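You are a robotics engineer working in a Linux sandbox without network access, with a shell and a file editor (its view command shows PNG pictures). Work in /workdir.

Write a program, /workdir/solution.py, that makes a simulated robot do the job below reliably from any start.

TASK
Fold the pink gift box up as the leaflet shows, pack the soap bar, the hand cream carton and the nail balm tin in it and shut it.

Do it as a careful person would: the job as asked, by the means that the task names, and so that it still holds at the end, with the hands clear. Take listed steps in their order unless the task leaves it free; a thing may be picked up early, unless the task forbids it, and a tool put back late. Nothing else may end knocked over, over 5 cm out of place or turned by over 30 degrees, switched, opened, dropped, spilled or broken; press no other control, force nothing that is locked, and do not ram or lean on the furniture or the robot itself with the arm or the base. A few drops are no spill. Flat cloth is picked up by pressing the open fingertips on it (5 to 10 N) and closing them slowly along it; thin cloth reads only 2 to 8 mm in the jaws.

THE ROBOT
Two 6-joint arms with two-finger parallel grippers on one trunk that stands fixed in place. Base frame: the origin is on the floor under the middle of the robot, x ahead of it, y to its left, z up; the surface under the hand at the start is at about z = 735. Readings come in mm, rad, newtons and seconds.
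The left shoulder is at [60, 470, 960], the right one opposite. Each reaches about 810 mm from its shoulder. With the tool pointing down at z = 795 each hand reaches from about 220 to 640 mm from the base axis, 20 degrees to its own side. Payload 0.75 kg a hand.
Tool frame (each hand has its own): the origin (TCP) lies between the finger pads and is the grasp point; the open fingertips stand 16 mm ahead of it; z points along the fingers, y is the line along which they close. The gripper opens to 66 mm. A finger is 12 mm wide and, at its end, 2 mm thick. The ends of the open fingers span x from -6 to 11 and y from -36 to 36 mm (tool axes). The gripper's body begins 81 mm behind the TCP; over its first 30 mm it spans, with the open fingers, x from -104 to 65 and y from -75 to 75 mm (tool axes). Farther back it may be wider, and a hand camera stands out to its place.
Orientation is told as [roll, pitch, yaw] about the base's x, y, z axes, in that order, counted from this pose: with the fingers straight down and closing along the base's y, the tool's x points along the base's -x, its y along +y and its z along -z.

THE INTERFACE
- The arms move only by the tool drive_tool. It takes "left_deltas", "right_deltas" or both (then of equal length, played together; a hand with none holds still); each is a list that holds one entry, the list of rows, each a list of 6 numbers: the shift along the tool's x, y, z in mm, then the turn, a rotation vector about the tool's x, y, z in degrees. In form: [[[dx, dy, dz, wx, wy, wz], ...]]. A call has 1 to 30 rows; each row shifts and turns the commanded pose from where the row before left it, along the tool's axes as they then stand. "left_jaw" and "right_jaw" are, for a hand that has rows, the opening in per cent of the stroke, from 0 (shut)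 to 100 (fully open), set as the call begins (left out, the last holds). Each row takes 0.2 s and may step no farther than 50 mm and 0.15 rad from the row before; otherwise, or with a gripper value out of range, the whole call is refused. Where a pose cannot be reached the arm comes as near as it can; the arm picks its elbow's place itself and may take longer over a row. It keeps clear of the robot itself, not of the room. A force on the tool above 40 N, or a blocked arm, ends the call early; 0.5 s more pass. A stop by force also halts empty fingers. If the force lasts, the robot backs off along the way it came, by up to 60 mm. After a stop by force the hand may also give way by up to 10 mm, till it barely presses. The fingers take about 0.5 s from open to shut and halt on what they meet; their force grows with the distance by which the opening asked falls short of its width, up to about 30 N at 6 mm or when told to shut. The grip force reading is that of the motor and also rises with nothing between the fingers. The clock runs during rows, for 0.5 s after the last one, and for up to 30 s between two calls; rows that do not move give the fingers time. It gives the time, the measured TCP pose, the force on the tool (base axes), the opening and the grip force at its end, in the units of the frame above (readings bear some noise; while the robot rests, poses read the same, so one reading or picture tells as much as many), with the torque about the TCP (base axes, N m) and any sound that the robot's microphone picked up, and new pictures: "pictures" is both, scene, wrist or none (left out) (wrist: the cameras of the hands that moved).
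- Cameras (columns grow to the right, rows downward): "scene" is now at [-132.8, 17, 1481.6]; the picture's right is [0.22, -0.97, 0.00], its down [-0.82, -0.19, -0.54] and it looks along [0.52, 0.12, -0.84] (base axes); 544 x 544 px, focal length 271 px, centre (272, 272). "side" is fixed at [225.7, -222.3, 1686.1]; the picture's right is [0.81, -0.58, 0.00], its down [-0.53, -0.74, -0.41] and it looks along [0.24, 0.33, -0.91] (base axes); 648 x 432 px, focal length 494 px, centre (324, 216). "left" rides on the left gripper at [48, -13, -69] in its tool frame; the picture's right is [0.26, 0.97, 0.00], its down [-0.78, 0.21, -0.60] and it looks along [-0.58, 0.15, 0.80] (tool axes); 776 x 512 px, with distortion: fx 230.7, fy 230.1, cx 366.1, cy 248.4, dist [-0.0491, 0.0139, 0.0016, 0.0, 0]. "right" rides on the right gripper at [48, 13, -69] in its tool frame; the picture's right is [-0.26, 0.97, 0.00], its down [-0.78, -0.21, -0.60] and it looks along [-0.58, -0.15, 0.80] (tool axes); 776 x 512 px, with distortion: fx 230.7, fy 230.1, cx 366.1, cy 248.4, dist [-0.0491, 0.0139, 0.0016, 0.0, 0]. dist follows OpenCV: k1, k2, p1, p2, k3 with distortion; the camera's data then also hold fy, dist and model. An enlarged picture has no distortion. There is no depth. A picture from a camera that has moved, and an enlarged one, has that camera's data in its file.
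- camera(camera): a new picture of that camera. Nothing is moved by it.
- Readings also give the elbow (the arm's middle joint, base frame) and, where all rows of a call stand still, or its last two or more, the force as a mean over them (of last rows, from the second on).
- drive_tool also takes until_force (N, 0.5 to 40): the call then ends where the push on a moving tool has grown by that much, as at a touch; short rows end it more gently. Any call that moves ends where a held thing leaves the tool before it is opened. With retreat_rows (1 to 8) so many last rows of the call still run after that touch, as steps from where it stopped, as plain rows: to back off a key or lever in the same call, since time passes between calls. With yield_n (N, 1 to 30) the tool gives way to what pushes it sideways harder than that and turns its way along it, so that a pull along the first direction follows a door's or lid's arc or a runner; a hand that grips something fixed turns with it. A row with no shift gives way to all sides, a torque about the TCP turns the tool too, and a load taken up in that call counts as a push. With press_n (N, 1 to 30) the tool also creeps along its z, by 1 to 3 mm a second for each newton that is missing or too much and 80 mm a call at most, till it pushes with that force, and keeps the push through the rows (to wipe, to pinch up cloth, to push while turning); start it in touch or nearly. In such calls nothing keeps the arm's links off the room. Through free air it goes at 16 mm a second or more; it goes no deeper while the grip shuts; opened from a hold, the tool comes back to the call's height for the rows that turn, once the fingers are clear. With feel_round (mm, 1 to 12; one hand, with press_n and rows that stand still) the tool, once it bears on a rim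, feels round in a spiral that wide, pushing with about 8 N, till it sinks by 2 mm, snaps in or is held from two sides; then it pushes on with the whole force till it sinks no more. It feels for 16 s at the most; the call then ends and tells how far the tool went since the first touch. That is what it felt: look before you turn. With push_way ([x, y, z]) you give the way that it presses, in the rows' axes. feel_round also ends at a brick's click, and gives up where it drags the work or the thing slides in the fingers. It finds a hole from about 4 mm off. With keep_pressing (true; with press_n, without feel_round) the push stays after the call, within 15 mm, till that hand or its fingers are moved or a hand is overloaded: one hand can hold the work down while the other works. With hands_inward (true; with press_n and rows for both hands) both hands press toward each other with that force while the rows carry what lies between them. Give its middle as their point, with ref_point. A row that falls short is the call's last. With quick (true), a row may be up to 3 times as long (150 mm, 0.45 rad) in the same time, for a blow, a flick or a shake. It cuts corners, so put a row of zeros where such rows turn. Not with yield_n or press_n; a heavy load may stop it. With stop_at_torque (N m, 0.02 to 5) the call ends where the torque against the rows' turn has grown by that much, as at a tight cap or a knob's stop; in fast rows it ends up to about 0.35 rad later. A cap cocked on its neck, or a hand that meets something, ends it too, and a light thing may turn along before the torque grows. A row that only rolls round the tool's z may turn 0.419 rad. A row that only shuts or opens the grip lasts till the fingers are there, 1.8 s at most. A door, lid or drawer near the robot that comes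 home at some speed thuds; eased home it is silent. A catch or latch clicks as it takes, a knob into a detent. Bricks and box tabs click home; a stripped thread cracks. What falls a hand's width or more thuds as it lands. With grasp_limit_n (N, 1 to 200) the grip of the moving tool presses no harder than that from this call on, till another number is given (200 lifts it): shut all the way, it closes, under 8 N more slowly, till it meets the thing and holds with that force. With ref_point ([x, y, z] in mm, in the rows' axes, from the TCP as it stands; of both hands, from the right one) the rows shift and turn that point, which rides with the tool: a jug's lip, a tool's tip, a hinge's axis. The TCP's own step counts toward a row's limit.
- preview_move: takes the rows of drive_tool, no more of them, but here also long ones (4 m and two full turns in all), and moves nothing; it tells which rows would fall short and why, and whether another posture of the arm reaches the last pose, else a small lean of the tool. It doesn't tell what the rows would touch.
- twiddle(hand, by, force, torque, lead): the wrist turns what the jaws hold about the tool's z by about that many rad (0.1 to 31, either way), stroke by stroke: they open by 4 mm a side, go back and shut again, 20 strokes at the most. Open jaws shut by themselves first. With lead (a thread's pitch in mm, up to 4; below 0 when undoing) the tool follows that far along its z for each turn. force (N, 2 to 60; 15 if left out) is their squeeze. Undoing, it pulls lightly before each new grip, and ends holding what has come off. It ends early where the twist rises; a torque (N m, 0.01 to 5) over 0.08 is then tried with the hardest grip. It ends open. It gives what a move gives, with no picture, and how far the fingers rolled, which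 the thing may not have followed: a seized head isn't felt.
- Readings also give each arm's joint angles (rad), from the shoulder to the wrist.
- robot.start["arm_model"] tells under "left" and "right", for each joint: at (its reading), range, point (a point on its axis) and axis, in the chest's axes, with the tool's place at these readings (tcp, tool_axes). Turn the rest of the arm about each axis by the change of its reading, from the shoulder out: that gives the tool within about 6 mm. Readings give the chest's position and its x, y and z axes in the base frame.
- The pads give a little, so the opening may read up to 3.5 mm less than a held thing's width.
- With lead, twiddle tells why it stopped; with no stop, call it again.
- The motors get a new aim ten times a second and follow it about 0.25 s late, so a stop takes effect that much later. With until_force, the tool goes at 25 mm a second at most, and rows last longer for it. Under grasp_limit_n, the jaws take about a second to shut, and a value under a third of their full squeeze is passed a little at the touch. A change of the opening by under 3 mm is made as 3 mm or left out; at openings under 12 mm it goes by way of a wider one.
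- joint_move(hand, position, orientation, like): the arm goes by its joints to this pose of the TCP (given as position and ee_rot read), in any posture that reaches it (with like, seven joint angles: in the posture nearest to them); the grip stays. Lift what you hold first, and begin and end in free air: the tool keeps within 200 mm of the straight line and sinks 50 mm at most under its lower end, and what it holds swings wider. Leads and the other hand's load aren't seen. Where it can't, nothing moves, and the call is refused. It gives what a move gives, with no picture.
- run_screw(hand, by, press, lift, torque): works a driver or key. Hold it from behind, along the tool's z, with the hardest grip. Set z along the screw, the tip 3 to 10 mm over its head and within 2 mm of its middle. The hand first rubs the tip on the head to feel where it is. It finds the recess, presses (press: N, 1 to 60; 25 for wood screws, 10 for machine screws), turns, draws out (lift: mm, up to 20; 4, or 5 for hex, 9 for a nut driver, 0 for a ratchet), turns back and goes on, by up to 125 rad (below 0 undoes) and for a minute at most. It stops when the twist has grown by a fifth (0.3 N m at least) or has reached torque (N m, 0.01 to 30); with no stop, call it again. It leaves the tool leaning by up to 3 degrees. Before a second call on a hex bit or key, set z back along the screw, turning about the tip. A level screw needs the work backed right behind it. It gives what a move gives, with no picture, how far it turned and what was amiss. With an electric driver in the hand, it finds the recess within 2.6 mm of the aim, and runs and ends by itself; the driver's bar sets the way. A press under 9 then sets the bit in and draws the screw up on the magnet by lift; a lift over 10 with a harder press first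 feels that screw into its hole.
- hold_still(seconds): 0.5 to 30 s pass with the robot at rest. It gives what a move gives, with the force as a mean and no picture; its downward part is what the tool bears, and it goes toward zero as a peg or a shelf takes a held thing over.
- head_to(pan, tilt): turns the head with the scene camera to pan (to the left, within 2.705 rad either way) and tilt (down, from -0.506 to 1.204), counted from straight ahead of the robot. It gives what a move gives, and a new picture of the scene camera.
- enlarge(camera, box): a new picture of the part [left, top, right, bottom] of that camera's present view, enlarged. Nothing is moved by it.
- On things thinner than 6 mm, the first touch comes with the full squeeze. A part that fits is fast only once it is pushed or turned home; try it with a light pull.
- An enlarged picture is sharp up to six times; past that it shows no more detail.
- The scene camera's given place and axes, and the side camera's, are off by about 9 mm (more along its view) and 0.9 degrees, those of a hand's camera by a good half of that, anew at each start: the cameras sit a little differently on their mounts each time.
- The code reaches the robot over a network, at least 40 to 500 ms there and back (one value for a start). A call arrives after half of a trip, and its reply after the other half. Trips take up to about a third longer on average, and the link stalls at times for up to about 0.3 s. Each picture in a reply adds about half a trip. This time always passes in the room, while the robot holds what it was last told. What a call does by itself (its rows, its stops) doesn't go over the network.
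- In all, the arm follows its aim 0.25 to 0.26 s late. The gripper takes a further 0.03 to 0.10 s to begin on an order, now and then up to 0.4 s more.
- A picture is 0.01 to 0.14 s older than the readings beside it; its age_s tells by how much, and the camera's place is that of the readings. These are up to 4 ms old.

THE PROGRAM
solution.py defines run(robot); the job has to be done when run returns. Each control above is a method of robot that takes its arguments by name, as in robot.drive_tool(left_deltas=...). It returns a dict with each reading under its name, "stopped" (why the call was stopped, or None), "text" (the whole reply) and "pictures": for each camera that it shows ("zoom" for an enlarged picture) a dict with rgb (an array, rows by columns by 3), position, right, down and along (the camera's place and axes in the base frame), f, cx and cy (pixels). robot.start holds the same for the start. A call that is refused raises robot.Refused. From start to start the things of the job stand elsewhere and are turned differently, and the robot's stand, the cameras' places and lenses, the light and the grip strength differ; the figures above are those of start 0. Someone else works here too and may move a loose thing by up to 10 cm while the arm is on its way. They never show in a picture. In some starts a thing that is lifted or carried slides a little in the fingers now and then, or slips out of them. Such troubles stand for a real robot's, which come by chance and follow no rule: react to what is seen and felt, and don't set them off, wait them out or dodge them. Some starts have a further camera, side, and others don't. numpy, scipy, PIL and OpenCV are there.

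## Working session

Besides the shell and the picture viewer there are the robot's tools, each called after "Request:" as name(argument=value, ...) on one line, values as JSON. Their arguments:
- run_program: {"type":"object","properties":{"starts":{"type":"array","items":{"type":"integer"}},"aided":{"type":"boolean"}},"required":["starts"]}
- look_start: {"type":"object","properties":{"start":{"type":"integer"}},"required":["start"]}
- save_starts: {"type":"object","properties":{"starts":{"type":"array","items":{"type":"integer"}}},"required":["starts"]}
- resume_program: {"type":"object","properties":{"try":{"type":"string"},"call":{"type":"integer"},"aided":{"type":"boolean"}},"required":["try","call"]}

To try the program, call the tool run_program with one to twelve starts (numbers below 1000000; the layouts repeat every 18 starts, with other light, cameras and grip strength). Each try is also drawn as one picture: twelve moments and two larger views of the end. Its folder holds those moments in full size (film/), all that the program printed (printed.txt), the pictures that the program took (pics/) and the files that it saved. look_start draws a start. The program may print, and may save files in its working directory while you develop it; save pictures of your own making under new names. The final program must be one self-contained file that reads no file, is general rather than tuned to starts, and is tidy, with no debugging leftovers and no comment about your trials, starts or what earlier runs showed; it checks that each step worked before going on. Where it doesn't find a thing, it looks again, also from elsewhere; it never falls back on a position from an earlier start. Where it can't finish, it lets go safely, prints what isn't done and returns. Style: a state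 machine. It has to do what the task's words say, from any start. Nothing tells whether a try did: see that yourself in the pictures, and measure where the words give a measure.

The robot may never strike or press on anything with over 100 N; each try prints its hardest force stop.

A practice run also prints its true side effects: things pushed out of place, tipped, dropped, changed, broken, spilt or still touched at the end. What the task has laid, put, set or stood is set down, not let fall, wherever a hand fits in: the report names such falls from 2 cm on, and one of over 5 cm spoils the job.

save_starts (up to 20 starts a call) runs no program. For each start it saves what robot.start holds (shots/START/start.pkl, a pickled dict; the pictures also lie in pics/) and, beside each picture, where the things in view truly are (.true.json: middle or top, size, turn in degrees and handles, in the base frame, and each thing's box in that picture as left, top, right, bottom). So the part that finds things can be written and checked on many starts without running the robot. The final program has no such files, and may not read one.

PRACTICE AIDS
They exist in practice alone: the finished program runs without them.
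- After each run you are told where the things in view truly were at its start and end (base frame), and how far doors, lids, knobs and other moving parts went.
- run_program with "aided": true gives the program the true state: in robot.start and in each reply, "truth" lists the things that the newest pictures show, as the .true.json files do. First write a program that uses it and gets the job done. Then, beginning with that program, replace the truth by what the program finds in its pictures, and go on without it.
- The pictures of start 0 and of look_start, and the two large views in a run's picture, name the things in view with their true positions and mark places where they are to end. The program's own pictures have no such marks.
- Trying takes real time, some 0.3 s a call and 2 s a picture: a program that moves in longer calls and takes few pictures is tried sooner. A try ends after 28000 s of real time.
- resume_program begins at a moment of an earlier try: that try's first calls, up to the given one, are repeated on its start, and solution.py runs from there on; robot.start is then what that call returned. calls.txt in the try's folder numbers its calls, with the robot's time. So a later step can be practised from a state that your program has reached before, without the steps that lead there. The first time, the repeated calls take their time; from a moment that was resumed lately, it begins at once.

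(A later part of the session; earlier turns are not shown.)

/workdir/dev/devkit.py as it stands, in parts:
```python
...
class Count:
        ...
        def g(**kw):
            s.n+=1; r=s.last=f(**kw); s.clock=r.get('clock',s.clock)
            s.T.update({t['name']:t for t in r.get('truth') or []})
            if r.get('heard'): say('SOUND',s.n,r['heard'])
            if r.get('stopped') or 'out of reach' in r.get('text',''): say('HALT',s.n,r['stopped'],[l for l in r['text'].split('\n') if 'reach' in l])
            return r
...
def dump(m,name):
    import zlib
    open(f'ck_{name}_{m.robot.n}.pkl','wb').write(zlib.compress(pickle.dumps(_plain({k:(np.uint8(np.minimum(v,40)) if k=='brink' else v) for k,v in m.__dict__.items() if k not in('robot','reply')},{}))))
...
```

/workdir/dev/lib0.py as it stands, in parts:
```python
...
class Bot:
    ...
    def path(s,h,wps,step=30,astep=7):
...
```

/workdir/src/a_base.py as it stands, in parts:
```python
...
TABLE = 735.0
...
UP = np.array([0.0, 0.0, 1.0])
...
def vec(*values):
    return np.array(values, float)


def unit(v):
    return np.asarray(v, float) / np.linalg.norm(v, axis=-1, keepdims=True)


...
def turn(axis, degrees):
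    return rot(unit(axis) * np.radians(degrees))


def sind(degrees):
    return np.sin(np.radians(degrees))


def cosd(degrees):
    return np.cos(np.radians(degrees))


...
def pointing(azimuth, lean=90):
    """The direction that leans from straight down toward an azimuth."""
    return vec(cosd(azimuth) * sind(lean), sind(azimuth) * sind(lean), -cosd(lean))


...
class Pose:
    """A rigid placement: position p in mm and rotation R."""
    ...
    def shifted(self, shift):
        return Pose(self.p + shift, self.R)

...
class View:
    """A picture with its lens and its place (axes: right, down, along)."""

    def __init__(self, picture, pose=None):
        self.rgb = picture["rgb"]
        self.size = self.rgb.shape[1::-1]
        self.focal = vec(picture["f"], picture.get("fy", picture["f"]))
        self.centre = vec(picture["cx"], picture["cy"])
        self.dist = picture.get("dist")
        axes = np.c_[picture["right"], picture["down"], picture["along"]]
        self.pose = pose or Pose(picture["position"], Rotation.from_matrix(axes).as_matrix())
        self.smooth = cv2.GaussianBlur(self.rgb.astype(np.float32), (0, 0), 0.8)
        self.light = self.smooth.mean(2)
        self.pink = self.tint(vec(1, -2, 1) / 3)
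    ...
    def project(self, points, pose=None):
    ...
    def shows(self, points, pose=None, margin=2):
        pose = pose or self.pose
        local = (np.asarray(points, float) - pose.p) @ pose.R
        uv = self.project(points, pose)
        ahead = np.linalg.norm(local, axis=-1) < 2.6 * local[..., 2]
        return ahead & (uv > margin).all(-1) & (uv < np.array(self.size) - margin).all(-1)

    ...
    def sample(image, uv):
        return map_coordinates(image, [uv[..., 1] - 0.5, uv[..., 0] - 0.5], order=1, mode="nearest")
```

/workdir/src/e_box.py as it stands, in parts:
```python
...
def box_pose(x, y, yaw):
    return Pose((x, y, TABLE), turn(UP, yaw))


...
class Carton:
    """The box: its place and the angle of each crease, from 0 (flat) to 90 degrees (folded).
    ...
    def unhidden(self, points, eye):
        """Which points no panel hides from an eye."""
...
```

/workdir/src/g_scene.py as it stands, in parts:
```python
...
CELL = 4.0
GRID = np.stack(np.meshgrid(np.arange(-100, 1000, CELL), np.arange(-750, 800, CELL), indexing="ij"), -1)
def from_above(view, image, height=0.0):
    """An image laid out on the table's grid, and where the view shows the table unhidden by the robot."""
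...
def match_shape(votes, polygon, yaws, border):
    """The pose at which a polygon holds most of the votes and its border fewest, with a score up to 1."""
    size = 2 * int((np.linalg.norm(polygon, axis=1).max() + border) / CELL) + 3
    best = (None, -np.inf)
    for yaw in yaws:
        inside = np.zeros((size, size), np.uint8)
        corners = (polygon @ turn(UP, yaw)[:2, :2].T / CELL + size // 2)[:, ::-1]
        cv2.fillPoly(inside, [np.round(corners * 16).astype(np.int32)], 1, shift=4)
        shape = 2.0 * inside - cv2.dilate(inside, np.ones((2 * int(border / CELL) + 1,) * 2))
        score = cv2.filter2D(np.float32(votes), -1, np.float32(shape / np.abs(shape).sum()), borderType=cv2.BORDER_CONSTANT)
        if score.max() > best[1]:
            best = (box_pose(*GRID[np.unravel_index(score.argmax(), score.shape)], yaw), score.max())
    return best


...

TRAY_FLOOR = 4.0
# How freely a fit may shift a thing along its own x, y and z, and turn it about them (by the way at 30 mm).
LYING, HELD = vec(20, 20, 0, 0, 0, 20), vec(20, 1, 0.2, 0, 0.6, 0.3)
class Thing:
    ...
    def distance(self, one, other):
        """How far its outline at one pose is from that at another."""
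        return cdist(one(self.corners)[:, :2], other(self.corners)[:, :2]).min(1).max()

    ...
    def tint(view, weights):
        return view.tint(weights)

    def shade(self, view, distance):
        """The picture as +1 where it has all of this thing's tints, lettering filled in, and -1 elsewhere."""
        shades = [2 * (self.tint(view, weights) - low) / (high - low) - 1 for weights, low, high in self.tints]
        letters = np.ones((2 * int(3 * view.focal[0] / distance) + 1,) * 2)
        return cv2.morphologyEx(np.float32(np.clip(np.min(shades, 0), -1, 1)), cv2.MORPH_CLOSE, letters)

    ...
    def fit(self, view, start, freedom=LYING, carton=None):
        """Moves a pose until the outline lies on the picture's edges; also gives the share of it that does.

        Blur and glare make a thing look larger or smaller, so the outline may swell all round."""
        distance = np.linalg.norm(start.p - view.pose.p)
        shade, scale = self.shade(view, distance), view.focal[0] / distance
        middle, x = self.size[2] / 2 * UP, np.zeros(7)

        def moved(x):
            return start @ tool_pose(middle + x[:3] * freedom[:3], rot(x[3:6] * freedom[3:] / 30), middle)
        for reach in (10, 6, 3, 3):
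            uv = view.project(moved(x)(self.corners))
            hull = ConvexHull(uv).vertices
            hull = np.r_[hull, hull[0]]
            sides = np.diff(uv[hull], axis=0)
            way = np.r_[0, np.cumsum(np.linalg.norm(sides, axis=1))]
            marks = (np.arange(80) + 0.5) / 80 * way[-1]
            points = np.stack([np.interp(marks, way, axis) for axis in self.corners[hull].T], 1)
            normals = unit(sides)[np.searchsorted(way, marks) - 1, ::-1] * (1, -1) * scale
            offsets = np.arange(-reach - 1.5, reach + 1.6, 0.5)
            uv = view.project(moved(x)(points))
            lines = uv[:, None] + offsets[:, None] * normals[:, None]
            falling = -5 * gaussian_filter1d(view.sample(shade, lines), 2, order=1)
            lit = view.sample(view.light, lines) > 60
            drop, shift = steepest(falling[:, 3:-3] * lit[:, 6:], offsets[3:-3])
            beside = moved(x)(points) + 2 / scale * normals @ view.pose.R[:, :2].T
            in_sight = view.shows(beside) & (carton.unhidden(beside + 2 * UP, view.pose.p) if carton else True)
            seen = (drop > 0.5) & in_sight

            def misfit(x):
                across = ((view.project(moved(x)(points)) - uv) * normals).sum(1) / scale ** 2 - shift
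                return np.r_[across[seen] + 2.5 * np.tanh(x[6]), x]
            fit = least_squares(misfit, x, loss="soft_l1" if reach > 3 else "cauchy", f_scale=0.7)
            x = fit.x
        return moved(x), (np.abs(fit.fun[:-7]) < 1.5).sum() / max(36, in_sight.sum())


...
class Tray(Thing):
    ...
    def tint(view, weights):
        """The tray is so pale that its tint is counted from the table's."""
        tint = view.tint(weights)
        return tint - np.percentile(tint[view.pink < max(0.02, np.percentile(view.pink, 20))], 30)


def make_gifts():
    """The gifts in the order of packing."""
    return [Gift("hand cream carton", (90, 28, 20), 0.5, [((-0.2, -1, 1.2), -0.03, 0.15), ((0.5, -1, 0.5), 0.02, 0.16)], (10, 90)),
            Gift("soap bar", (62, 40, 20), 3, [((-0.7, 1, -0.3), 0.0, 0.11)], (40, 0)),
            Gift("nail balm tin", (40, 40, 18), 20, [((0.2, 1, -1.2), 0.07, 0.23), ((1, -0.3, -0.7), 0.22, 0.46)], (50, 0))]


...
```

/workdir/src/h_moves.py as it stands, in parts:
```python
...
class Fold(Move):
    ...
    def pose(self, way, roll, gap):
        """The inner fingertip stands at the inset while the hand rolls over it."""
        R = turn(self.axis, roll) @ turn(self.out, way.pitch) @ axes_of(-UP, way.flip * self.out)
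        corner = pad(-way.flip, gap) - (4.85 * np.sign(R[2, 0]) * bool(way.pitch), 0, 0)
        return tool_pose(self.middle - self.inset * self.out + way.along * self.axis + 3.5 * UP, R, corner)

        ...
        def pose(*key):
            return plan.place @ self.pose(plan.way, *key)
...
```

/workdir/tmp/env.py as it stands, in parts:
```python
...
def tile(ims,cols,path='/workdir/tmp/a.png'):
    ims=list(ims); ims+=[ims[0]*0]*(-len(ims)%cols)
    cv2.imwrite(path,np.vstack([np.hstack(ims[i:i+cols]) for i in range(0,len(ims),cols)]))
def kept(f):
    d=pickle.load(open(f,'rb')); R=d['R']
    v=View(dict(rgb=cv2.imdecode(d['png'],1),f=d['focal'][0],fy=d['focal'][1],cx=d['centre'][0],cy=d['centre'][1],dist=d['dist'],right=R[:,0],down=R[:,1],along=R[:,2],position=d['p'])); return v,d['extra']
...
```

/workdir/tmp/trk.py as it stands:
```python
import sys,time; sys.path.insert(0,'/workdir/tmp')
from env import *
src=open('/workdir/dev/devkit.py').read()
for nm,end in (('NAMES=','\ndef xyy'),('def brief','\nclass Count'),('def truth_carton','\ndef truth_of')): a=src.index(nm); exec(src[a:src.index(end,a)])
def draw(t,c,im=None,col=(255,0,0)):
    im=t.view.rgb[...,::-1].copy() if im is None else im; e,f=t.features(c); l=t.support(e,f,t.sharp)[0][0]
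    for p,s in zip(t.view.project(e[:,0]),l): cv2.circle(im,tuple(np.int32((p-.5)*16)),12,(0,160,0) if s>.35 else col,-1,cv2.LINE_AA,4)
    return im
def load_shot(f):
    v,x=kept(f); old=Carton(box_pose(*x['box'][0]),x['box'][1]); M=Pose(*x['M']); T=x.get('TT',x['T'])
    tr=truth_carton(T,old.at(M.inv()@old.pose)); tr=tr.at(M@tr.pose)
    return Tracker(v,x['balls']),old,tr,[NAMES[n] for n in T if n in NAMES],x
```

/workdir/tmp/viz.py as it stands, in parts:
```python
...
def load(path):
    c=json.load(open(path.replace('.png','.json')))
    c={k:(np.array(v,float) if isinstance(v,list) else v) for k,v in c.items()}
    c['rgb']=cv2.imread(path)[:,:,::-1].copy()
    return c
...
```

```bash
cd /workdir && cat > tmp/g6.py <<'EOF'
import sys; sys.path.insert(0,'/workdir/tmp')
from trk import *
# one early table picture and the latest picture of the tin per start
ims=[]
for d in sorted(glob.glob('/workdir/runs/050_start*')):
    fs=[]
    for f in sorted(glob.glob(d+'/gift_*.pkl')):
        v,x=kept(f)
        if x['name_']!='nail balm tin' or x['laden']: continue
        t=x['T'].get('nail balm tin')
        if not t: continue
        p=Pose(*x['M'])(t['centre'])
        if v.shows(p[None],margin=30)[0]: fs.append((f,v,p))
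    for f,v,p in ([fs[0],fs[len(fs)//2],fs[-1]] if fs else []):
        m=v.project(p); s=110/(40*v.focal[0]/np.linalg.norm(p-v.pose.p))*0.7; A=np.c_[s*np.eye(2),75-s*(m-.5)]
        im=cv2.warpAffine(v.rgb[...,::-1],A,(150,150)); cv2.putText(im,d[-2:]+' '+f[-8:-4],(2,12),0,0.45,(255,0,0),1); ims.append(im)
        print(d[-2:],f[-8:-4],v.size,v.smooth[int(m[1]),int(m[0])])
tile(ims,6)
EOF
python3 tmp/g6.py; grep -n "nail" runs/050_start27/out.txt | head -20
```

```text
18 0637 (776, 513) [248.9 172.  147.1]
18 0672 (776, 513) [243.8 156.8 133.3]
18 0780 (544, 544) [254.2 135.6  98.7]
19 0735 (776, 513) [254.  237.3 221.6]
19 0818 (544, 544) [239.6 149.  117.3]
19 0833 (544, 544) [239.  147.5 115.8]
22 0138 (544, 544) [248.9 209.9 194.8]
22 0789 (544, 544) [222.6 168.9 148.1]
22 0802 (544, 544) [221.4 167.1 145.9]
25 0665 (776, 513) [240.9 134.7 105. ]
25 0689 (544, 544) [238.5 142.6 121.3]
25 0703 (544, 544) [232.9 162.7 147.6]
26 0100 (544, 544) [255.  151.6 124.5]
26 0774 (544, 544) [253.3 210.2 188.3]
26 0822 (544, 544) [251.5 131.4  98.8]
32:search nail balm tin [ 752. -530.    0.] 0.40
33:     scene nail 0.10 0.04 err [ 241.9 -285.1    7. ] 86.7 0
41:     scene nail 0.22 -0.05 err [-142.4  451.4    7. ] -48.2 0
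46:     scene nail 0.26 0.09 err [ 63.4 402.7   7. ] 73.6 0
53:     scene nail 0.25 0.01 err [ 64.5 401.    7. ] -86.5 0
58:     scene nail 0.23 0.30 err [-194.9  192.9    7. ] -56.9 0
66:     scene nail 0.12 0.13 err [-178.6  198.6    7. ] -65.3 0
73:     scene nail 0.29 0.00 err [ 65.8 398.6   7. ] -74.6 0
81:     scene nail 0.53 0.27 in box [ 66.9 -59.2 108. ] err [-242.7  265.     8.5] -78.6 0
88:     scene nail 0.44 0.27 in box [ 66.8 -59.1 101.1] err [-241.3  265.8    8.5] -85.1 0
95:     scene nail 0.43 0.21 in box [ 66.2 -58.5 102.7] err [-241.4  266.9    8.5] -83.5 0
101:     scene nail 0.11 0.05 err [-147.7  252.6    8.5] 66.7 0
102:     scene nail 0.34 0.21 in box [-53.   56.3  29.7] err [-176.   405.6    7. ] 86.3 0
108:     scene nail 0.31 -0.03 in box [  66.6  -57.1 -158.2] err [-124.7  247.7    8.5] 77.9 0
114:     scene nail 0.20 0.28 err [-156.9  183.3    8.5] 49.3 0
115:     scene nail 0.26 -0.14 err [ 33.5 328.6   7. ] -52.0 0
122:     scene nail 0.09 0.35 in box [  66.2  -56.9 -164.1] err [-153.7  178.1    8.5] 56.8 0
123:     scene nail 0.15 -0.06 err [ 56.5 434.6   7. ] 36.1 0
133:     scene nail 0.19 0.36 in box [ 66.5 -54.1 175.1] err [-152.9  180.3    8.5] 35.4 0
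134:     scene nail 0.24 -0.15 err [266.7 520.    7. ] -79.5 0
```

View /workdir/tmp/a.png

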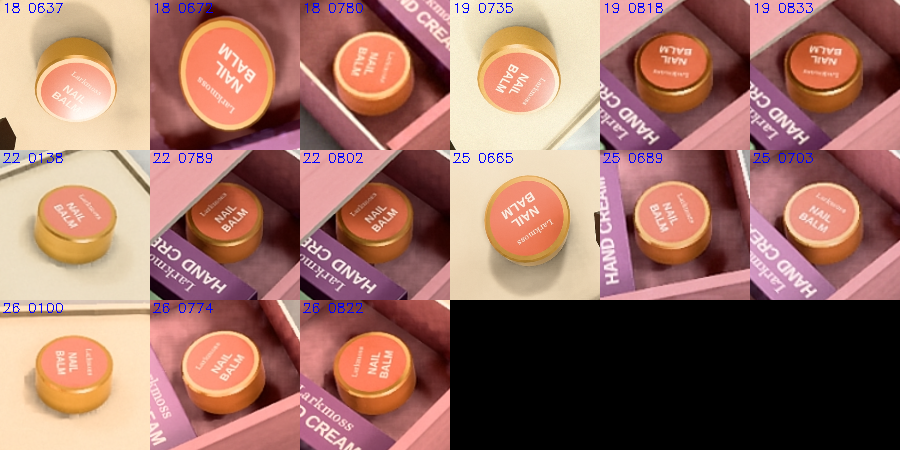

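```bash
cd /workdir && sed -n 40,50p runs/050_start27/calls.txt | cut -c1-150; ls runs/050_start27/pics | sed -n 50,66p | tr '\n' ' '; grep -n "^search" runs/050_start*/out.txt | awk -F: '$2<45' | sed 's/runs.050_//; s/out.txt//' | cut -c1-90 | grep -v tray | paste - - - | sed 's/search //g; s/  */ /g'
```

```text
40 91.8 s enlarge
41 92.2 s enlarge
42 99.2 s drive_tool
43 99.5 s enlarge
44 100.8 s enlarge
45 103.6 s enlarge
46 104.3 s enlarge
47 104.9 s enlarge
48 105.5 s enlarge
49 105.9 s enlarge
50 106.5 s enlarge
046_zoom.png 047_zoom.json 047_zoom.png 049_zoom.json 049_zoom.png 051_zoom.json 051_zoom.png 053_zoom.json 053_zoom.png 054_zoom.json 054_zoom.png 058_zoom.json 058_zoom.png 059_zoom.json 059_zoom.png 060_zoom.json 060_zoom.png start18/:28:hand cream carton [584. -30. 156.] 0.47	start18/:30:soap bar [ 604. -126. 72.] 0.80	start18/:32:nail balm tin [ 516. -102. 0.] 0.41
start19/:28:hand cream carton [ 648. -230. 66.] 0.71	start19/:30:soap bar [ 548. -242. 162.] 0.78	start19/:32:nail balm tin [ 572. -154. 0.] 0.80
start20/:28:hand cream carton [ 400. -218. 24.] 0.66	start20/:30:soap bar [ 480. -278. 120.] 0.58	start20/:32:nail balm tin [ 400. -318. 0.] 0.83
start21/:28:hand cream carton [ 560. -162. 24.] 0.72	start21/:30:soap bar [ 636. -222. 120.] 0.69	start21/:32:nail balm tin [ 556. -262. 0.] 0.79
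start22/:28:hand cream carton [ 460. -122. 114.] 0.73	start22/:30:soap bar [520. -46. 30.] 0.80	start22/:32:nail balm tin [ 556. -126. 0.] 0.81
start24/:28:hand cream carton [ 556. -122. 114.] 0.82	start24/:30:soap bar [612. -46. 30.] 0.55	start24/:32:nail balm tin [ 652. -126. 0.] 0.78
start25/:27:hand cream carton [516. 18. 78.] 0.74	start25/:29:soap bar [612. 42. 0.] 0.78	start25/:31:nail balm tin [588. -46. 0.] 0.76
start26/:28:hand cream carton [452. 30. 90.] 0.48	start26/:30:soap bar [540. 82. 12.] 0.80	start26/:32:nail balm tin [544. -6. 0.] 0.63
start27/:28:hand cream carton [ 484. -346. 6.] 0.52	start27/:30:soap bar [ 436. -266. 96.] 0.76	start27/:32:nail balm tin [ 752. -530. 0.] 0.40
start30/:28:hand cream carton [504. -46. 102.] 0.59	start30/:30:soap bar [576. 22. 30.] 0.65	start30/:32:nail balm tin [596. -66. 0.] 0.73
```

```bash
cd /workdir && cat tmp/viz.py | head -20; cat > tmp/g7.py <<'EOF'
import sys; sys.path.insert(0,'/workdir/tmp')
from trk import *
import json
for s in (27,18):
    d=f'/workdir/runs/050_start{s}/pics/'
    for f in sorted(glob.glob(d+'0[3-6]*_zoom.json')):
        j=json.load(open(f)); print(f[-13:-10],round(j['f']) if 'f' in j else j.keys(),end='; ')
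    print()
EOF
python3 tmp/g7.py; cat runs/050_start27/pics/047_zoom.json | head -c 600
```

```text
import cv2,json,numpy as np
def load(path):
    c=json.load(open(path.replace('.png','.json')))
    c={k:(np.array(v,float) if isinstance(v,list) else v) for k,v in c.items()}
    c['rgb']=cv2.imread(path)[:,:,::-1].copy()
    return c
def project(c,P):
    d=np.asarray(P,float)-c['position']
    z=d@c['along']; x=d@c['right']/z; y=d@c['down']/z
    if 'dist' in c:
        k1,k2,p1,p2,k3=c['dist']; r2=x*x+y*y; g=1+k1*r2+k2*r2*r2+k3*r2**3
        x,y=x*g+2*p1*x*y+p2*(r2+2*x*x), y*g+p1*(r2+2*y*y)+2*p2*x*y
    return np.stack([c['cx']+c['f']*x,c['cy']+c.get('fy',c['f'])*y],-1)
def rect(c,centre,yaw,xr,yr,s,z=737):
    a=np.radians(yaw)
    X,Y=np.meshgrid(np.arange(xr[0],xr[1],1/s),np.arange(yr[1],yr[0],-1/s))
    P=np.stack([centre[0]+X*np.cos(a)-Y*np.sin(a),centre[1]+X*np.sin(a)+Y*np.cos(a),np.full_like(X,z)],-1)
    uv=project(c,P).astype(np.float32)-0.5
    return cv2.remap(c['rgb'],uv[...,0],uv[...,1],cv2.INTER_LINEAR)[:,:,::-1].copy()
033 407; 035 407; 038 407; 039 407; 042 407; 043 407; 046 407; 047 407; 049 407; 051 407; 053 407; 054 407; 058 1009; 059 433; 060 551; 061 1443; 062 1803; 064 1803; 065 1803; 066 995; 069 995; 
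034 407; 035 407; 038 407; 039 407; 042 407; 043 407; 046 407; 047 407; 050 407; 051 407; 054 407; 055 407; 058 977; 059 432; 060 522; 061 1416; 062 1416; 064 1416; 065 1416; 066 977; 069 977; 
{"position": [325.2, -26.6, 903.3], "right": [-0.5665, 0.7311, -0.3801], "down": [0.2091, 0.5738, 0.7919], "along": [0.797, 0.3692, -0.4779], "f": 406.8, "cx": 41.3, "cy": 461.3, "age_s": 0.04}
```

```bash
cd /workdir && cat > tmp/g7.py <<'EOF'
import sys; sys.path.insert(0,'/workdir/tmp')
from trk import *
ims=[]
for s in (27,18):
    v=View(load(f'/workdir/runs/050_start{s}/pics/060_zoom.png')); g=make_gifts()[2]
    ims+=[v.rgb[...,::-1],np.uint8(127*(1+g.shade(v,750)))[...,None].repeat(3,2)]
tile([i[200:] for i in ims],2)
EOF
python3 tmp/g7.py
```

```text
(no output)
```

View /workdir/tmp/a.png

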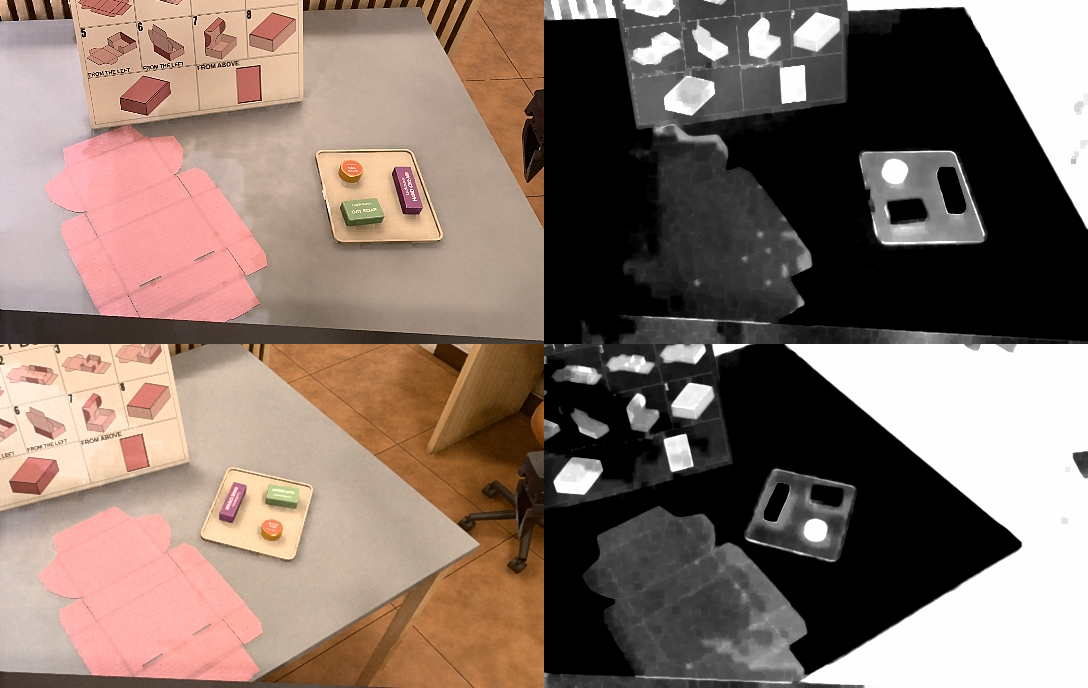

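```bash
cd /workdir && cat > tmp/g8.py <<'EOF'
import sys; sys.path.insert(0,'/workdir/tmp')
from trk import *
import json
np.set_printoptions(precision=2)
def find_white(view):
    colours,seen=from_above(view,view.smooth/(view.light[...,None]+1))
    colours=colours[seen&(np.linalg.norm(GRID-(400,80),axis=-1)<380)]
    order=np.argsort(colours[:,0])
    return np.median(colours[order[:len(order)//3]],axis=0)
W={}
for d in sorted(glob.glob('/workdir/runs/050_start*')):
    rows={'scene':[],'hand':[]}
    for f in sorted(glob.glob(d+'/pics/0[0-6]*_zoom.png')):
        c=load(f)
        if c['f']>600: continue
        rows['scene' if c['position'][2]>1300 else 'hand'].append(find_white(View(c)))
    h=np.array(rows['hand']); W[d]=dict(scene=rows['scene'][0],left=np.nanmedian(h[:12],0),right=np.nanmedian(h[12:24],0))
    print(d[-2:],'scene',rows['scene'][0],np.ptp(rows['scene'],axis=0).max().round(3),'L',W[d]['left'],np.nanstd(h[:12],0).max().round(3),'R',W[d]['right'],np.nanstd(h[12:24],0).max().round(3))
pickle.dump(W,open('/workdir/tmp/white.pkl','wb'))
print(h[:,0])
EOF
python3 tmp/g8.py 2>&1 | grep -v Warn
```

```text
18 scene [1.09 0.99 0.9 ] 0.011 L [1.05 0.99 0.93] 0.072 R [1.05 0.98 0.93] 0.091
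19 scene [1.01 1.   0.97] 0.001 L [1.03 1.   0.95] 0.043 R [1.   1.01 0.98] 0.07
20 scene [1.   1.01 0.98] 0.003 L [1.03 0.99 0.96] 0.032 R [0.99 1.   0.99] 0.077
21 scene [1.   1.   0.99] 0.012 L [1.01 0.99 0.98] 0.068 R [1.02 0.99 0.97] 0.064
22 scene [1.01 1.   0.97] 0.002 L [1.04 1.   0.95] 0.055 R [0.99 1.   0.99] 0.065
24 scene [0.97 1.01 0.99] 0.002 L [1.   1.01 0.98] 0.061 R [1.03 1.01 0.95] 0.046
25 scene [1.01 0.99 0.99] 0.0 L [1.03 1.   0.95] 0.069 R [1.02 0.99 0.97] 0.038
26 scene [1.08 0.99 0.91] 0.002 L [1.03 0.99 0.96] 0.046 R [1.03 0.99 0.96] 0.059
27 scene [1.03 0.96 0.99] 0.024 L [1.02 0.99 0.96] 0.069 R [0.98 0.98 1.04] 0.079
30 scene [1.04 1.   0.94] 0.0 L [1.05 1.   0.94] 0.058 R [1.08 0.99 0.91] 0.067
[1.05 1.05 1.17 1.05 1.05 1.04 1.13 1.19 1.18 1.04 1.04 1.05 1.07 1.09 1.07 1.21 1.21 1.05 1.07 1.11 1.06 1.21 1.2  1.03]
```

```bash
cd /workdir && cat > tmp/g9.py <<'EOF'
import sys; sys.path.insert(0,'/workdir/tmp')
from trk import *
np.set_printoptions(precision=2)
W=pickle.load(open('/workdir/tmp/white.pkl','rb'))
rows=[]
for d in sorted(glob.glob('/workdir/runs/050_start*')):
    for f in sorted(glob.glob(d+'/gift_*.pkl'))+sorted(glob.glob(d+'/look_*.pkl'))[-6:]:
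        v,x=kept(f)
        if x.get('laden'): continue
        c=Carton(box_pose(*x['box'][0]),x['box'][1])
        for k,g in enumerate(make_gifts()):
            t=x['T'].get(g.name)
            if not t or (x.get('name_',g.name)!=g.name): continue
            tr=Pose(*x['M'])@Pose(t['centre'][:2]+[t['foot_top_z'][0]],turn(UP,t['yaw']))
            if not v.shows(tr(g.corners),margin=10).all(): continue
            w=W[d]['scene'] if v.size[0]<600 else W[d]['left' if abs(v.pose.p[1]-x['balls'][0][0][1])<abs(v.pose.p[1]-x['balls'][1][0][1]) else 'right']
            rows.append((f,k,tr.p,tr.R,w))
pickle.dump(rows,open('/workdir/tmp/giftrows.pkl','wb')); print(len(rows))
n=Counter()
for f,k,p,R,w in rows:
    if k!=2: continue
    v,x=kept(f); g=make_gifts()[2]; tr=Pose(p,R); inbox=p[2]<TABLE+2.5
    key=(f.split('/')[-2],inbox,v.size[0]); n[key]+=1
    if n[key]>1: continue
    ring=np.c_[cosd(np.arange(0,360,10)),sind(np.arange(0,360,10)),np.zeros(36)]
    toward=ring@R.T@unit(v.pose.p-p)
    out=[]
    for pts in (ring*14+18*UP,ring*18.7+18*UP,(ring*20+9*UP)[toward>np.percentile(toward,70)],ring*24+(18*(toward<0))[:,None]*UP):
        col=np.array([v.sample(v.smooth[...,i],v.project(tr(pts))) for i in range(3)]).T/w*w.mean()
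        L=col.mean(1)+10; out.append(np.r_[np.median(col@(0.2,1,-1.2)/L),np.median(col@(1,-.3,-.7)/L)])
    print(f[-16:-4],int(inbox),v.size[0],*out)
EOF
python3 tmp/g9.py 2>&1 | grep -v Warn
```

```text
239
18/gift_0637 0 776 [0.16 0.2 ] [0.31 0.43] [0.36 0.34] [0.17 0.15]
18/gift_0662 1 544 [0.37 0.79] [0.47 0.56] [0.09 0.41] [-0.01  0.43]
18/gift_0667 1 776 [0.27 0.66] [0.45 0.6 ] [0.21 0.6 ] [0.1  0.51]
18/look_0632 0 544 [0.32 0.68] [0.46 0.5 ] [0.95 0.92] [0.19 0.18]
19/gift_0735 0 776 [0.23 0.56] [0.26 0.34] [0.68 0.68] [0.13 0.13]
19/gift_0760 1 544 [0.25 0.56] [0.48 0.66] [0.72 1.1 ] [0.04 0.4 ]
22/gift_0138 0 544 [0.23 0.58] [0.53 0.6 ] [0.72 0.72] [0.14 0.14]
22/gift_0710 0 776 [0.28 0.65] [0.4  0.43] [0.62 0.62] [0.13 0.13]
22/gift_0735 1 544 [0.27 0.65] [0.44 0.52] [0.73 1.11] [0.04 0.4 ]
25/gift_0665 0 776 [0.32 0.72] [0.52 0.59] [0.43 0.45] [0.16 0.15]
25/gift_0689 1 544 [0.25 0.62] [0.38 0.58] [0.74 1.12] [0.04 0.47]
25/look_0660 0 544 [0.23 0.57] [0.44 0.5 ] [0.77 0.77] [0.14 0.14]
26/gift_0100 0 544 [0.21 0.52] [0.51 0.59] [0.75 0.75] [0.14 0.13]
26/gift_0748 0 776 [0.19 0.49] [0.28 0.35] [0.22 0.24] [0.13 0.13]
26/gift_0774 1 544 [0.23 0.5 ] [0.34 0.48] [0.72 1.08] [0.05 0.41]
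30/look_0396 0 544 [0.17 0.43] [0.43 0.47] [0.81 0.79] [0.11 0.06]
```

```bash
cd /workdir && python3 - <<'EOF'
import sys; sys.path.insert(0,'dev'); from sub import sub
sub('src/a_base.py','''    """A picture with its lens and its place (axes: right, down, along)."""

    def __init__(self, picture, pose=None):
        self.rgb = picture["rgb"]
''','''    """A picture with its lens, its place (axes: right, down, along) and the colour that grey has in it."""

    def __init__(self, picture, pose=None, grey=1.0):
        self.rgb, self.grey = picture["rgb"], grey
''')
sub('src/g_scene.py','''        return view.tint(weights)

    def shade''','''        return view.tint(vec(*weights) / view.grey)

    def shade''')
sub('src/g_scene.py','''        shape = 2.0 * inside - cv2.dilate(inside, np.ones((2 * int(border / CELL) + 1,) * 2))
''','''        around = cv2.dilate(inside, np.ones((2 * int(border / CELL) + 1,) * 2)) - inside
        shape = inside - around * min(1.0, inside.sum() / around.sum())
''')
sub('src/g_scene.py','''TRAY_FLOOR = 4.0
''','''def find_grey(view):
    """The colour that the grey table has in a view; all else on and round it is redder."""
    colours, seen = from_above(view, (view.smooth + 1) / (view.light[..., None] + 1))
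    colours = np.vstack([colours[seen & (np.linalg.norm(GRID - (400, 80), axis=-1) < 380)], np.ones((3, 3))])
    return np.median(colours[np.argsort(colours[:, 0])[:len(colours) // 3]], axis=0)


TRAY_FLOOR = 4.0
''')
EOF
cat > tmp/g10.py <<'EOF'
import sys; sys.path.insert(0,'/workdir/tmp')
from trk import *
np.set_printoptions(precision=2)
rows=pickle.load(open('/workdir/tmp/giftrows.pkl','rb')); rng=np.random.default_rng(0)
res={}; false={0:[],1:[],2:[]}
for f,k,p,R,w in rows:
    if 'look' in f: continue
    v,x=kept(f); g=make_gifts()[k]; tr=Pose(p,R); inbox=p[2]<TABLE+2.5; c=Carton(box_pose(*x['box'][0]),x['box'][1])
    st=tr.shifted(np.r_[rng.normal(0,3,2),0]); r=[]
    for grey in (1.0,w/w.mean()):
        v.grey=grey; q,sh=g.fit(v,st,LYING,c); r+=[sh,np.linalg.norm(q.p-tr.p)]
    res.setdefault((k,inbox,v.size[0]),[]).append(r)
    if r[2]<0.6 or r[3]>6: print(f[-16:-4],k,int(inbox),v.size[0],np.array(r))
    for _ in range(3):
        o=tr.shifted(pointing(rng.uniform(0,360))*rng.uniform(40,70))@Pose(R=turn(UP,rng.uniform(0,180)))
        if v.shows(o.p[None],margin=30)[0]: false[k].append(g.fit(v,o,LYING,c)[1])
for k in sorted(res): r=np.array(res[k]); print(k,len(r),'min',r.min(0)[[0,2]],'mean',r.mean(0),'max',r.max(0)[[1,3]])
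for k in false: print(k,len(false[k]),np.sort(false[k])[-6:])
EOF
python3 tmp/g10.py 2>&1 | grep -v Warn | sed 's/np.//g'
```

```text
18/gift_0662 2 1 544 [0.06 5.73 0.51 1.39]
18/gift_0663 2 1 544 [0.14 1.91 0.51 1.49]
18/gift_0667 2 1 776 [0.4  1.5  0.59 1.37]
18/gift_0684 0 1 544 [0.42 0.9  0.59 2.05]
18/gift_0686 2 1 544 [0.08 4.19 0.48 1.5 ]
18/gift_0717 2 1 544 [0.09 3.53 0.46 1.55]
18/gift_0746 0 1 544 [0.42 1.2  0.59 1.95]
18/gift_0748 2 1 544 [0.12 9.57 0.49 1.39]
18/gift_0778 0 1 544 [0.42 0.82 0.55 2.31]
18/gift_0780 2 1 544 [0.17 9.81 0.49 1.45]
18/gift_0785 0 1 776 [0.56 1.67 0.51 1.83]
19/gift_0662 0 0 776 [0.47 4.07 0.54 3.92]
22/gift_0708 1 1 544 [0.53 1.99 0.47 1.87]
22/gift_0734 1 1 544 [0.51 1.95 0.49 1.94]
22/gift_0777 0 1 544 [0.55 4.7  0.55 4.72]
22/gift_0779 2 1 544 [0.4  1.63 0.43 1.63]
22/gift_0782 0 1 544 [0.57 3.02 0.59 2.77]
22/gift_0784 2 1 544 [0.4  1.71 0.39 1.4 ]
22/gift_0789 2 1 544 [0.41 1.6  0.37 1.47]
22/gift_0790 2 1 544 [0.38 1.16 0.39 1.43]
22/gift_0793 0 1 544 [0.54 2.96 0.56 3.02]
22/gift_0795 2 1 544 [0.44 1.93 0.4  1.23]
22/gift_0796 2 1 544 [0.44 1.64 0.4  1.19]
22/gift_0799 0 1 544 [0.56 2.48 0.56 2.5 ]
22/gift_0800 1 1 544 [0.59 0.67 0.59 0.69]
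22/gift_0801 2 1 544 [0.44 1.64 0.29 3.19]
22/gift_0802 2 1 544 [0.41 1.69 0.43 1.74]
27/gift_0615 0 0 776 [0.53 4.49 0.49 4.4 ]
27/gift_0687 1 1 544 [0.3  2.67 0.45 3.1 ]
27/gift_0688 1 1 544 [0.3  2.52 0.45 3.  ]
27/gift_0694 1 1 544 [0.47 2.69 0.45 3.08]
27/gift_0700 1 1 544 [0.47 2.68 0.45 3.07]
(0, False_, 544) 7 min [0.85 0.88] mean [0.91 1.53 0.94 1.64] max [2.31 2.37]
(0, False_, 776) 7 min [0.47 0.49] mean [0.84 3.27 0.83 3.27] max [5.18 5.29]
(0, True_, 544) 43 min [0.41 0.55] mean [0.77 1.93 0.78 2.24] max [5.03 5.81]
(0, True_, 776) 2 min [0.56 0.51] mean [0.71 1.07 0.68 1.21] max [1.67 1.83]
(1, False_, 544) 4 min [1.   0.79] mean [1.   1.48 0.95 1.71] max [2.02 2.82]
(1, False_, 776) 6 min [0.97 0.95] mean [1.   3.31 0.99 3.32] max [5.32 5.32]
(1, True_, 544) 30 min [0.3  0.45] mean [0.59 2.05 0.64 2.04] max [4.48 4.52]
(2, False_, 544) 2 min [1. 1.] mean [1.   0.97 1.   1.  ] max [1.4  1.44]
(2, False_, 776) 5 min [0.71 0.69] mean [0.92 2.28 0.92 2.31] max [4.09 4.15]
(2, True_, 544) 26 min [0.06 0.29] mean [0.5  2.84 0.61 1.87] max [9.81 3.19]
(2, True_, 776) 2 min [0.4  0.59] mean [0.43 1.58 0.62 1.34] max [1.67 1.37]
0 175 [0.66 0.68 0.7  0.71 0.87 0.88]
1 112 [0.19 0.19 0.21 0.28 0.35 0.47]
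2 98 [0.25 0.25 0.25 0.26 0.27 0.33]
```

```bash
cd /workdir && cat > tmp/g11.py <<'EOF'
import sys; sys.path.insert(0,'/workdir/tmp')
from trk import *
rows=pickle.load(open('/workdir/tmp/giftrows.pkl','rb')); ims=[]
for f,k,p,R,w in rows:
    if not any(a in f for a in sys.argv[1:]): continue
    v,x=kept(f); v.grey=w/w.mean(); g=make_gifts()[k]; c=Carton(box_pose(*x['box'][0]),x['box'][1])
    q,sh=g.fit(v,Pose(p,R),LYING,c)
    uv=v.project(q(g.corners)); m=uv.mean(0); s=120/np.ptp(uv,axis=0).max(); A=np.c_[s*np.eye(2),90-s*(m-.5)]
    for im in (v.rgb[...,::-1],np.uint8(127*(1+g.shade(v,np.linalg.norm(q.p-v.pose.p))))[...,None].repeat(3,2)):
        im=cv2.warpAffine(im,A,(180,180))
        for p in (uv-m)*s+90: cv2.circle(im,tuple(np.int32(p)),1,(255,0,0),-1)
        ims.append(im)
tile(ims,6)
EOF
python3 tmp/g11.py 18/gift_0662 22/gift_0801 27/gift_0687 22/gift_0708 18/gift_0684 19/gift_0662
```

```text
(no output)
```

View /workdir/tmp/a.png

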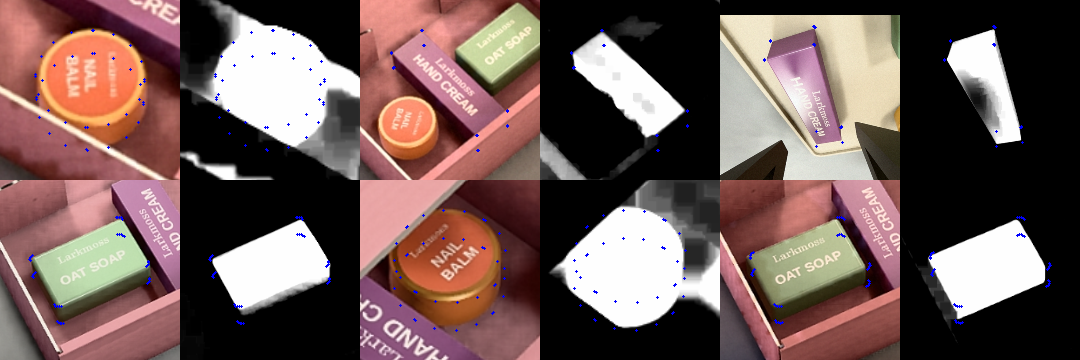

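```bash
cd /workdir && python3 - <<'EOF'
import sys; sys.path.insert(0,'dev'); from sub import sub
sub('src/g_scene.py','''        return moved(x), (np.abs(fit.fun[:-7]) < 1.5).sum() / max(36, in_sight.sum())
''','''        top = moved(x)(np.array([(*corner * share, self.size[2]) for corner in self.outline for share in (0.3, 0.6, 0.85)]))
        top = view.project(top[visible(top)])
        filled = view.sample(shade, top[view.sample(view.light, top) > 60]) > -0.5
        return moved(x), (np.abs(fit.fun[:-7]) < 1.5).sum() / max(36, in_sight.sum()) * (filled.sum() / max(10, len(filled))) ** 2
''')
sub('src/g_scene.py','''            in_sight = view.shows(beside) & (carton.unhidden(beside + 2 * UP, view.pose.p) if carton else True)
''','''            in_sight = visible(beside)
''')
sub('src/g_scene.py','''middle)
        for reach in (10, 6, 3, 3):''','''middle)

        def visible(points):
            return view.shows(points) & (carton.unhidden(points + 2 * UP, view.pose.p) if carton else True)
        for reach in (10, 6, 3, 3):''')
sub('src/g_scene.py','''also gives the share of it that does.''','''also gives how well edges and tint agree, up to 1.''')
EOF
sed -i 's/r\[2\]<0.6/r[2]<0.45/' tmp/g10.py; python3 tmp/g10.py 2>&1 | grep -v Warn | sed 's/np.//g'
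```

```text
18/gift_0637 2 0 776 [0.32 4.09 0.15 4.15]
22/gift_0779 2 1 544 [0.4  1.63 0.43 1.63]
22/gift_0784 2 1 544 [0.4  1.71 0.39 1.4 ]
22/gift_0789 2 1 544 [0.41 1.6  0.37 1.47]
22/gift_0790 2 1 544 [0.38 1.16 0.39 1.43]
22/gift_0795 2 1 544 [0.44 1.93 0.4  1.23]
22/gift_0796 2 1 544 [0.44 1.64 0.4  1.19]
22/gift_0801 2 1 544 [0.44 1.64 0.29 3.19]
22/gift_0802 2 1 544 [0.41 1.69 0.43 1.74]
27/gift_0615 0 0 776 [0.03 4.49 0.03 4.4 ]
27/gift_0661 0 1 544 [0.55 0.9  0.34 0.91]
27/gift_0686 0 1 544 [0.47 0.82 0.31 0.98]
27/gift_0693 0 1 544 [0.5  0.84 0.34 0.97]
27/gift_0699 0 1 544 [0.5  0.83 0.3  1.03]
(0, False_, 544) 7 min [0.53 0.7 ] mean [0.74 1.53 0.87 1.64] max [2.31 2.37]
(0, False_, 776) 7 min [0.03 0.03] mean [0.71 3.27 0.72 3.27] max [5.18 5.29]
(0, True_, 544) 43 min [0.34 0.3 ] mean [0.73 1.93 0.75 2.24] max [5.03 5.81]
(0, True_, 776) 2 min [0.56 0.51] mean [0.71 1.07 0.68 1.21] max [1.67 1.83]
(1, False_, 544) 4 min [1.   0.79] mean [1.   1.48 0.95 1.71] max [2.02 2.82]
(1, False_, 776) 6 min [0.62 0.62] mean [0.94 3.31 0.93 3.32] max [5.32 5.32]
(1, True_, 544) 30 min [0.3  0.45] mean [0.59 2.05 0.64 2.04] max [4.48 4.52]
(2, False_, 544) 2 min [1. 1.] mean [1.   0.97 1.   1.  ] max [1.4  1.44]
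(2, False_, 776) 5 min [0.32 0.15] mean [0.83 2.28 0.8  2.31] max [4.09 4.15]
(2, True_, 544) 26 min [0.06 0.29] mean [0.5  2.84 0.61 1.87] max [9.81 3.19]
(2, True_, 776) 2 min [0.4  0.59] mean [0.43 1.58 0.62 1.34] max [1.67 1.37]
0 175 [0.57 0.68 0.7  0.71 0.87 0.88]
1 112 [0.05 0.07 0.07 0.07 0.17 0.47]
2 98 [0.01 0.01 0.02 0.02 0.09 0.19]
```

```bash
cd /workdir && python3 - <<'EOF'
import sys; sys.path.insert(0,'dev'); from sub import sub
sub('src/g_scene.py','''* (filled.sum() / max(10, len(filled))) ** 2''','''* filled.sum() / max(10, len(filled))''')
sub('tmp/g10.py','''false[k].append(g.fit(v,o,LYING,c)[1])''','''q,sh=g.fit(v,o,LYING,c); false[k].append(sh*(g.distance(q,tr)>10))''')
EOF
sed -i 's/r\[2\]<0.45/r[2]<0.38/; /^for k in sorted(res)/d' tmp/g10.py; python3 tmp/g10.py 2>&1 | grep -v Warn | sed 's/np.//g'
```

```text
18/gift_0637 2 0 776 [0.47 4.09 0.32 4.15]
22/gift_0789 2 1 544 [0.41 1.6  0.37 1.47]
22/gift_0801 2 1 544 [0.44 1.64 0.29 3.19]
27/gift_0615 0 0 776 [0.13 4.49 0.12 4.4 ]
0 175 [0.23 0.35 0.35 0.49 0.51 0.57]
1 112 [0.09 0.09 0.11 0.12 0.14 0.24]
2 98 [0.04 0.04 0.05 0.05 0.13 0.22]
```

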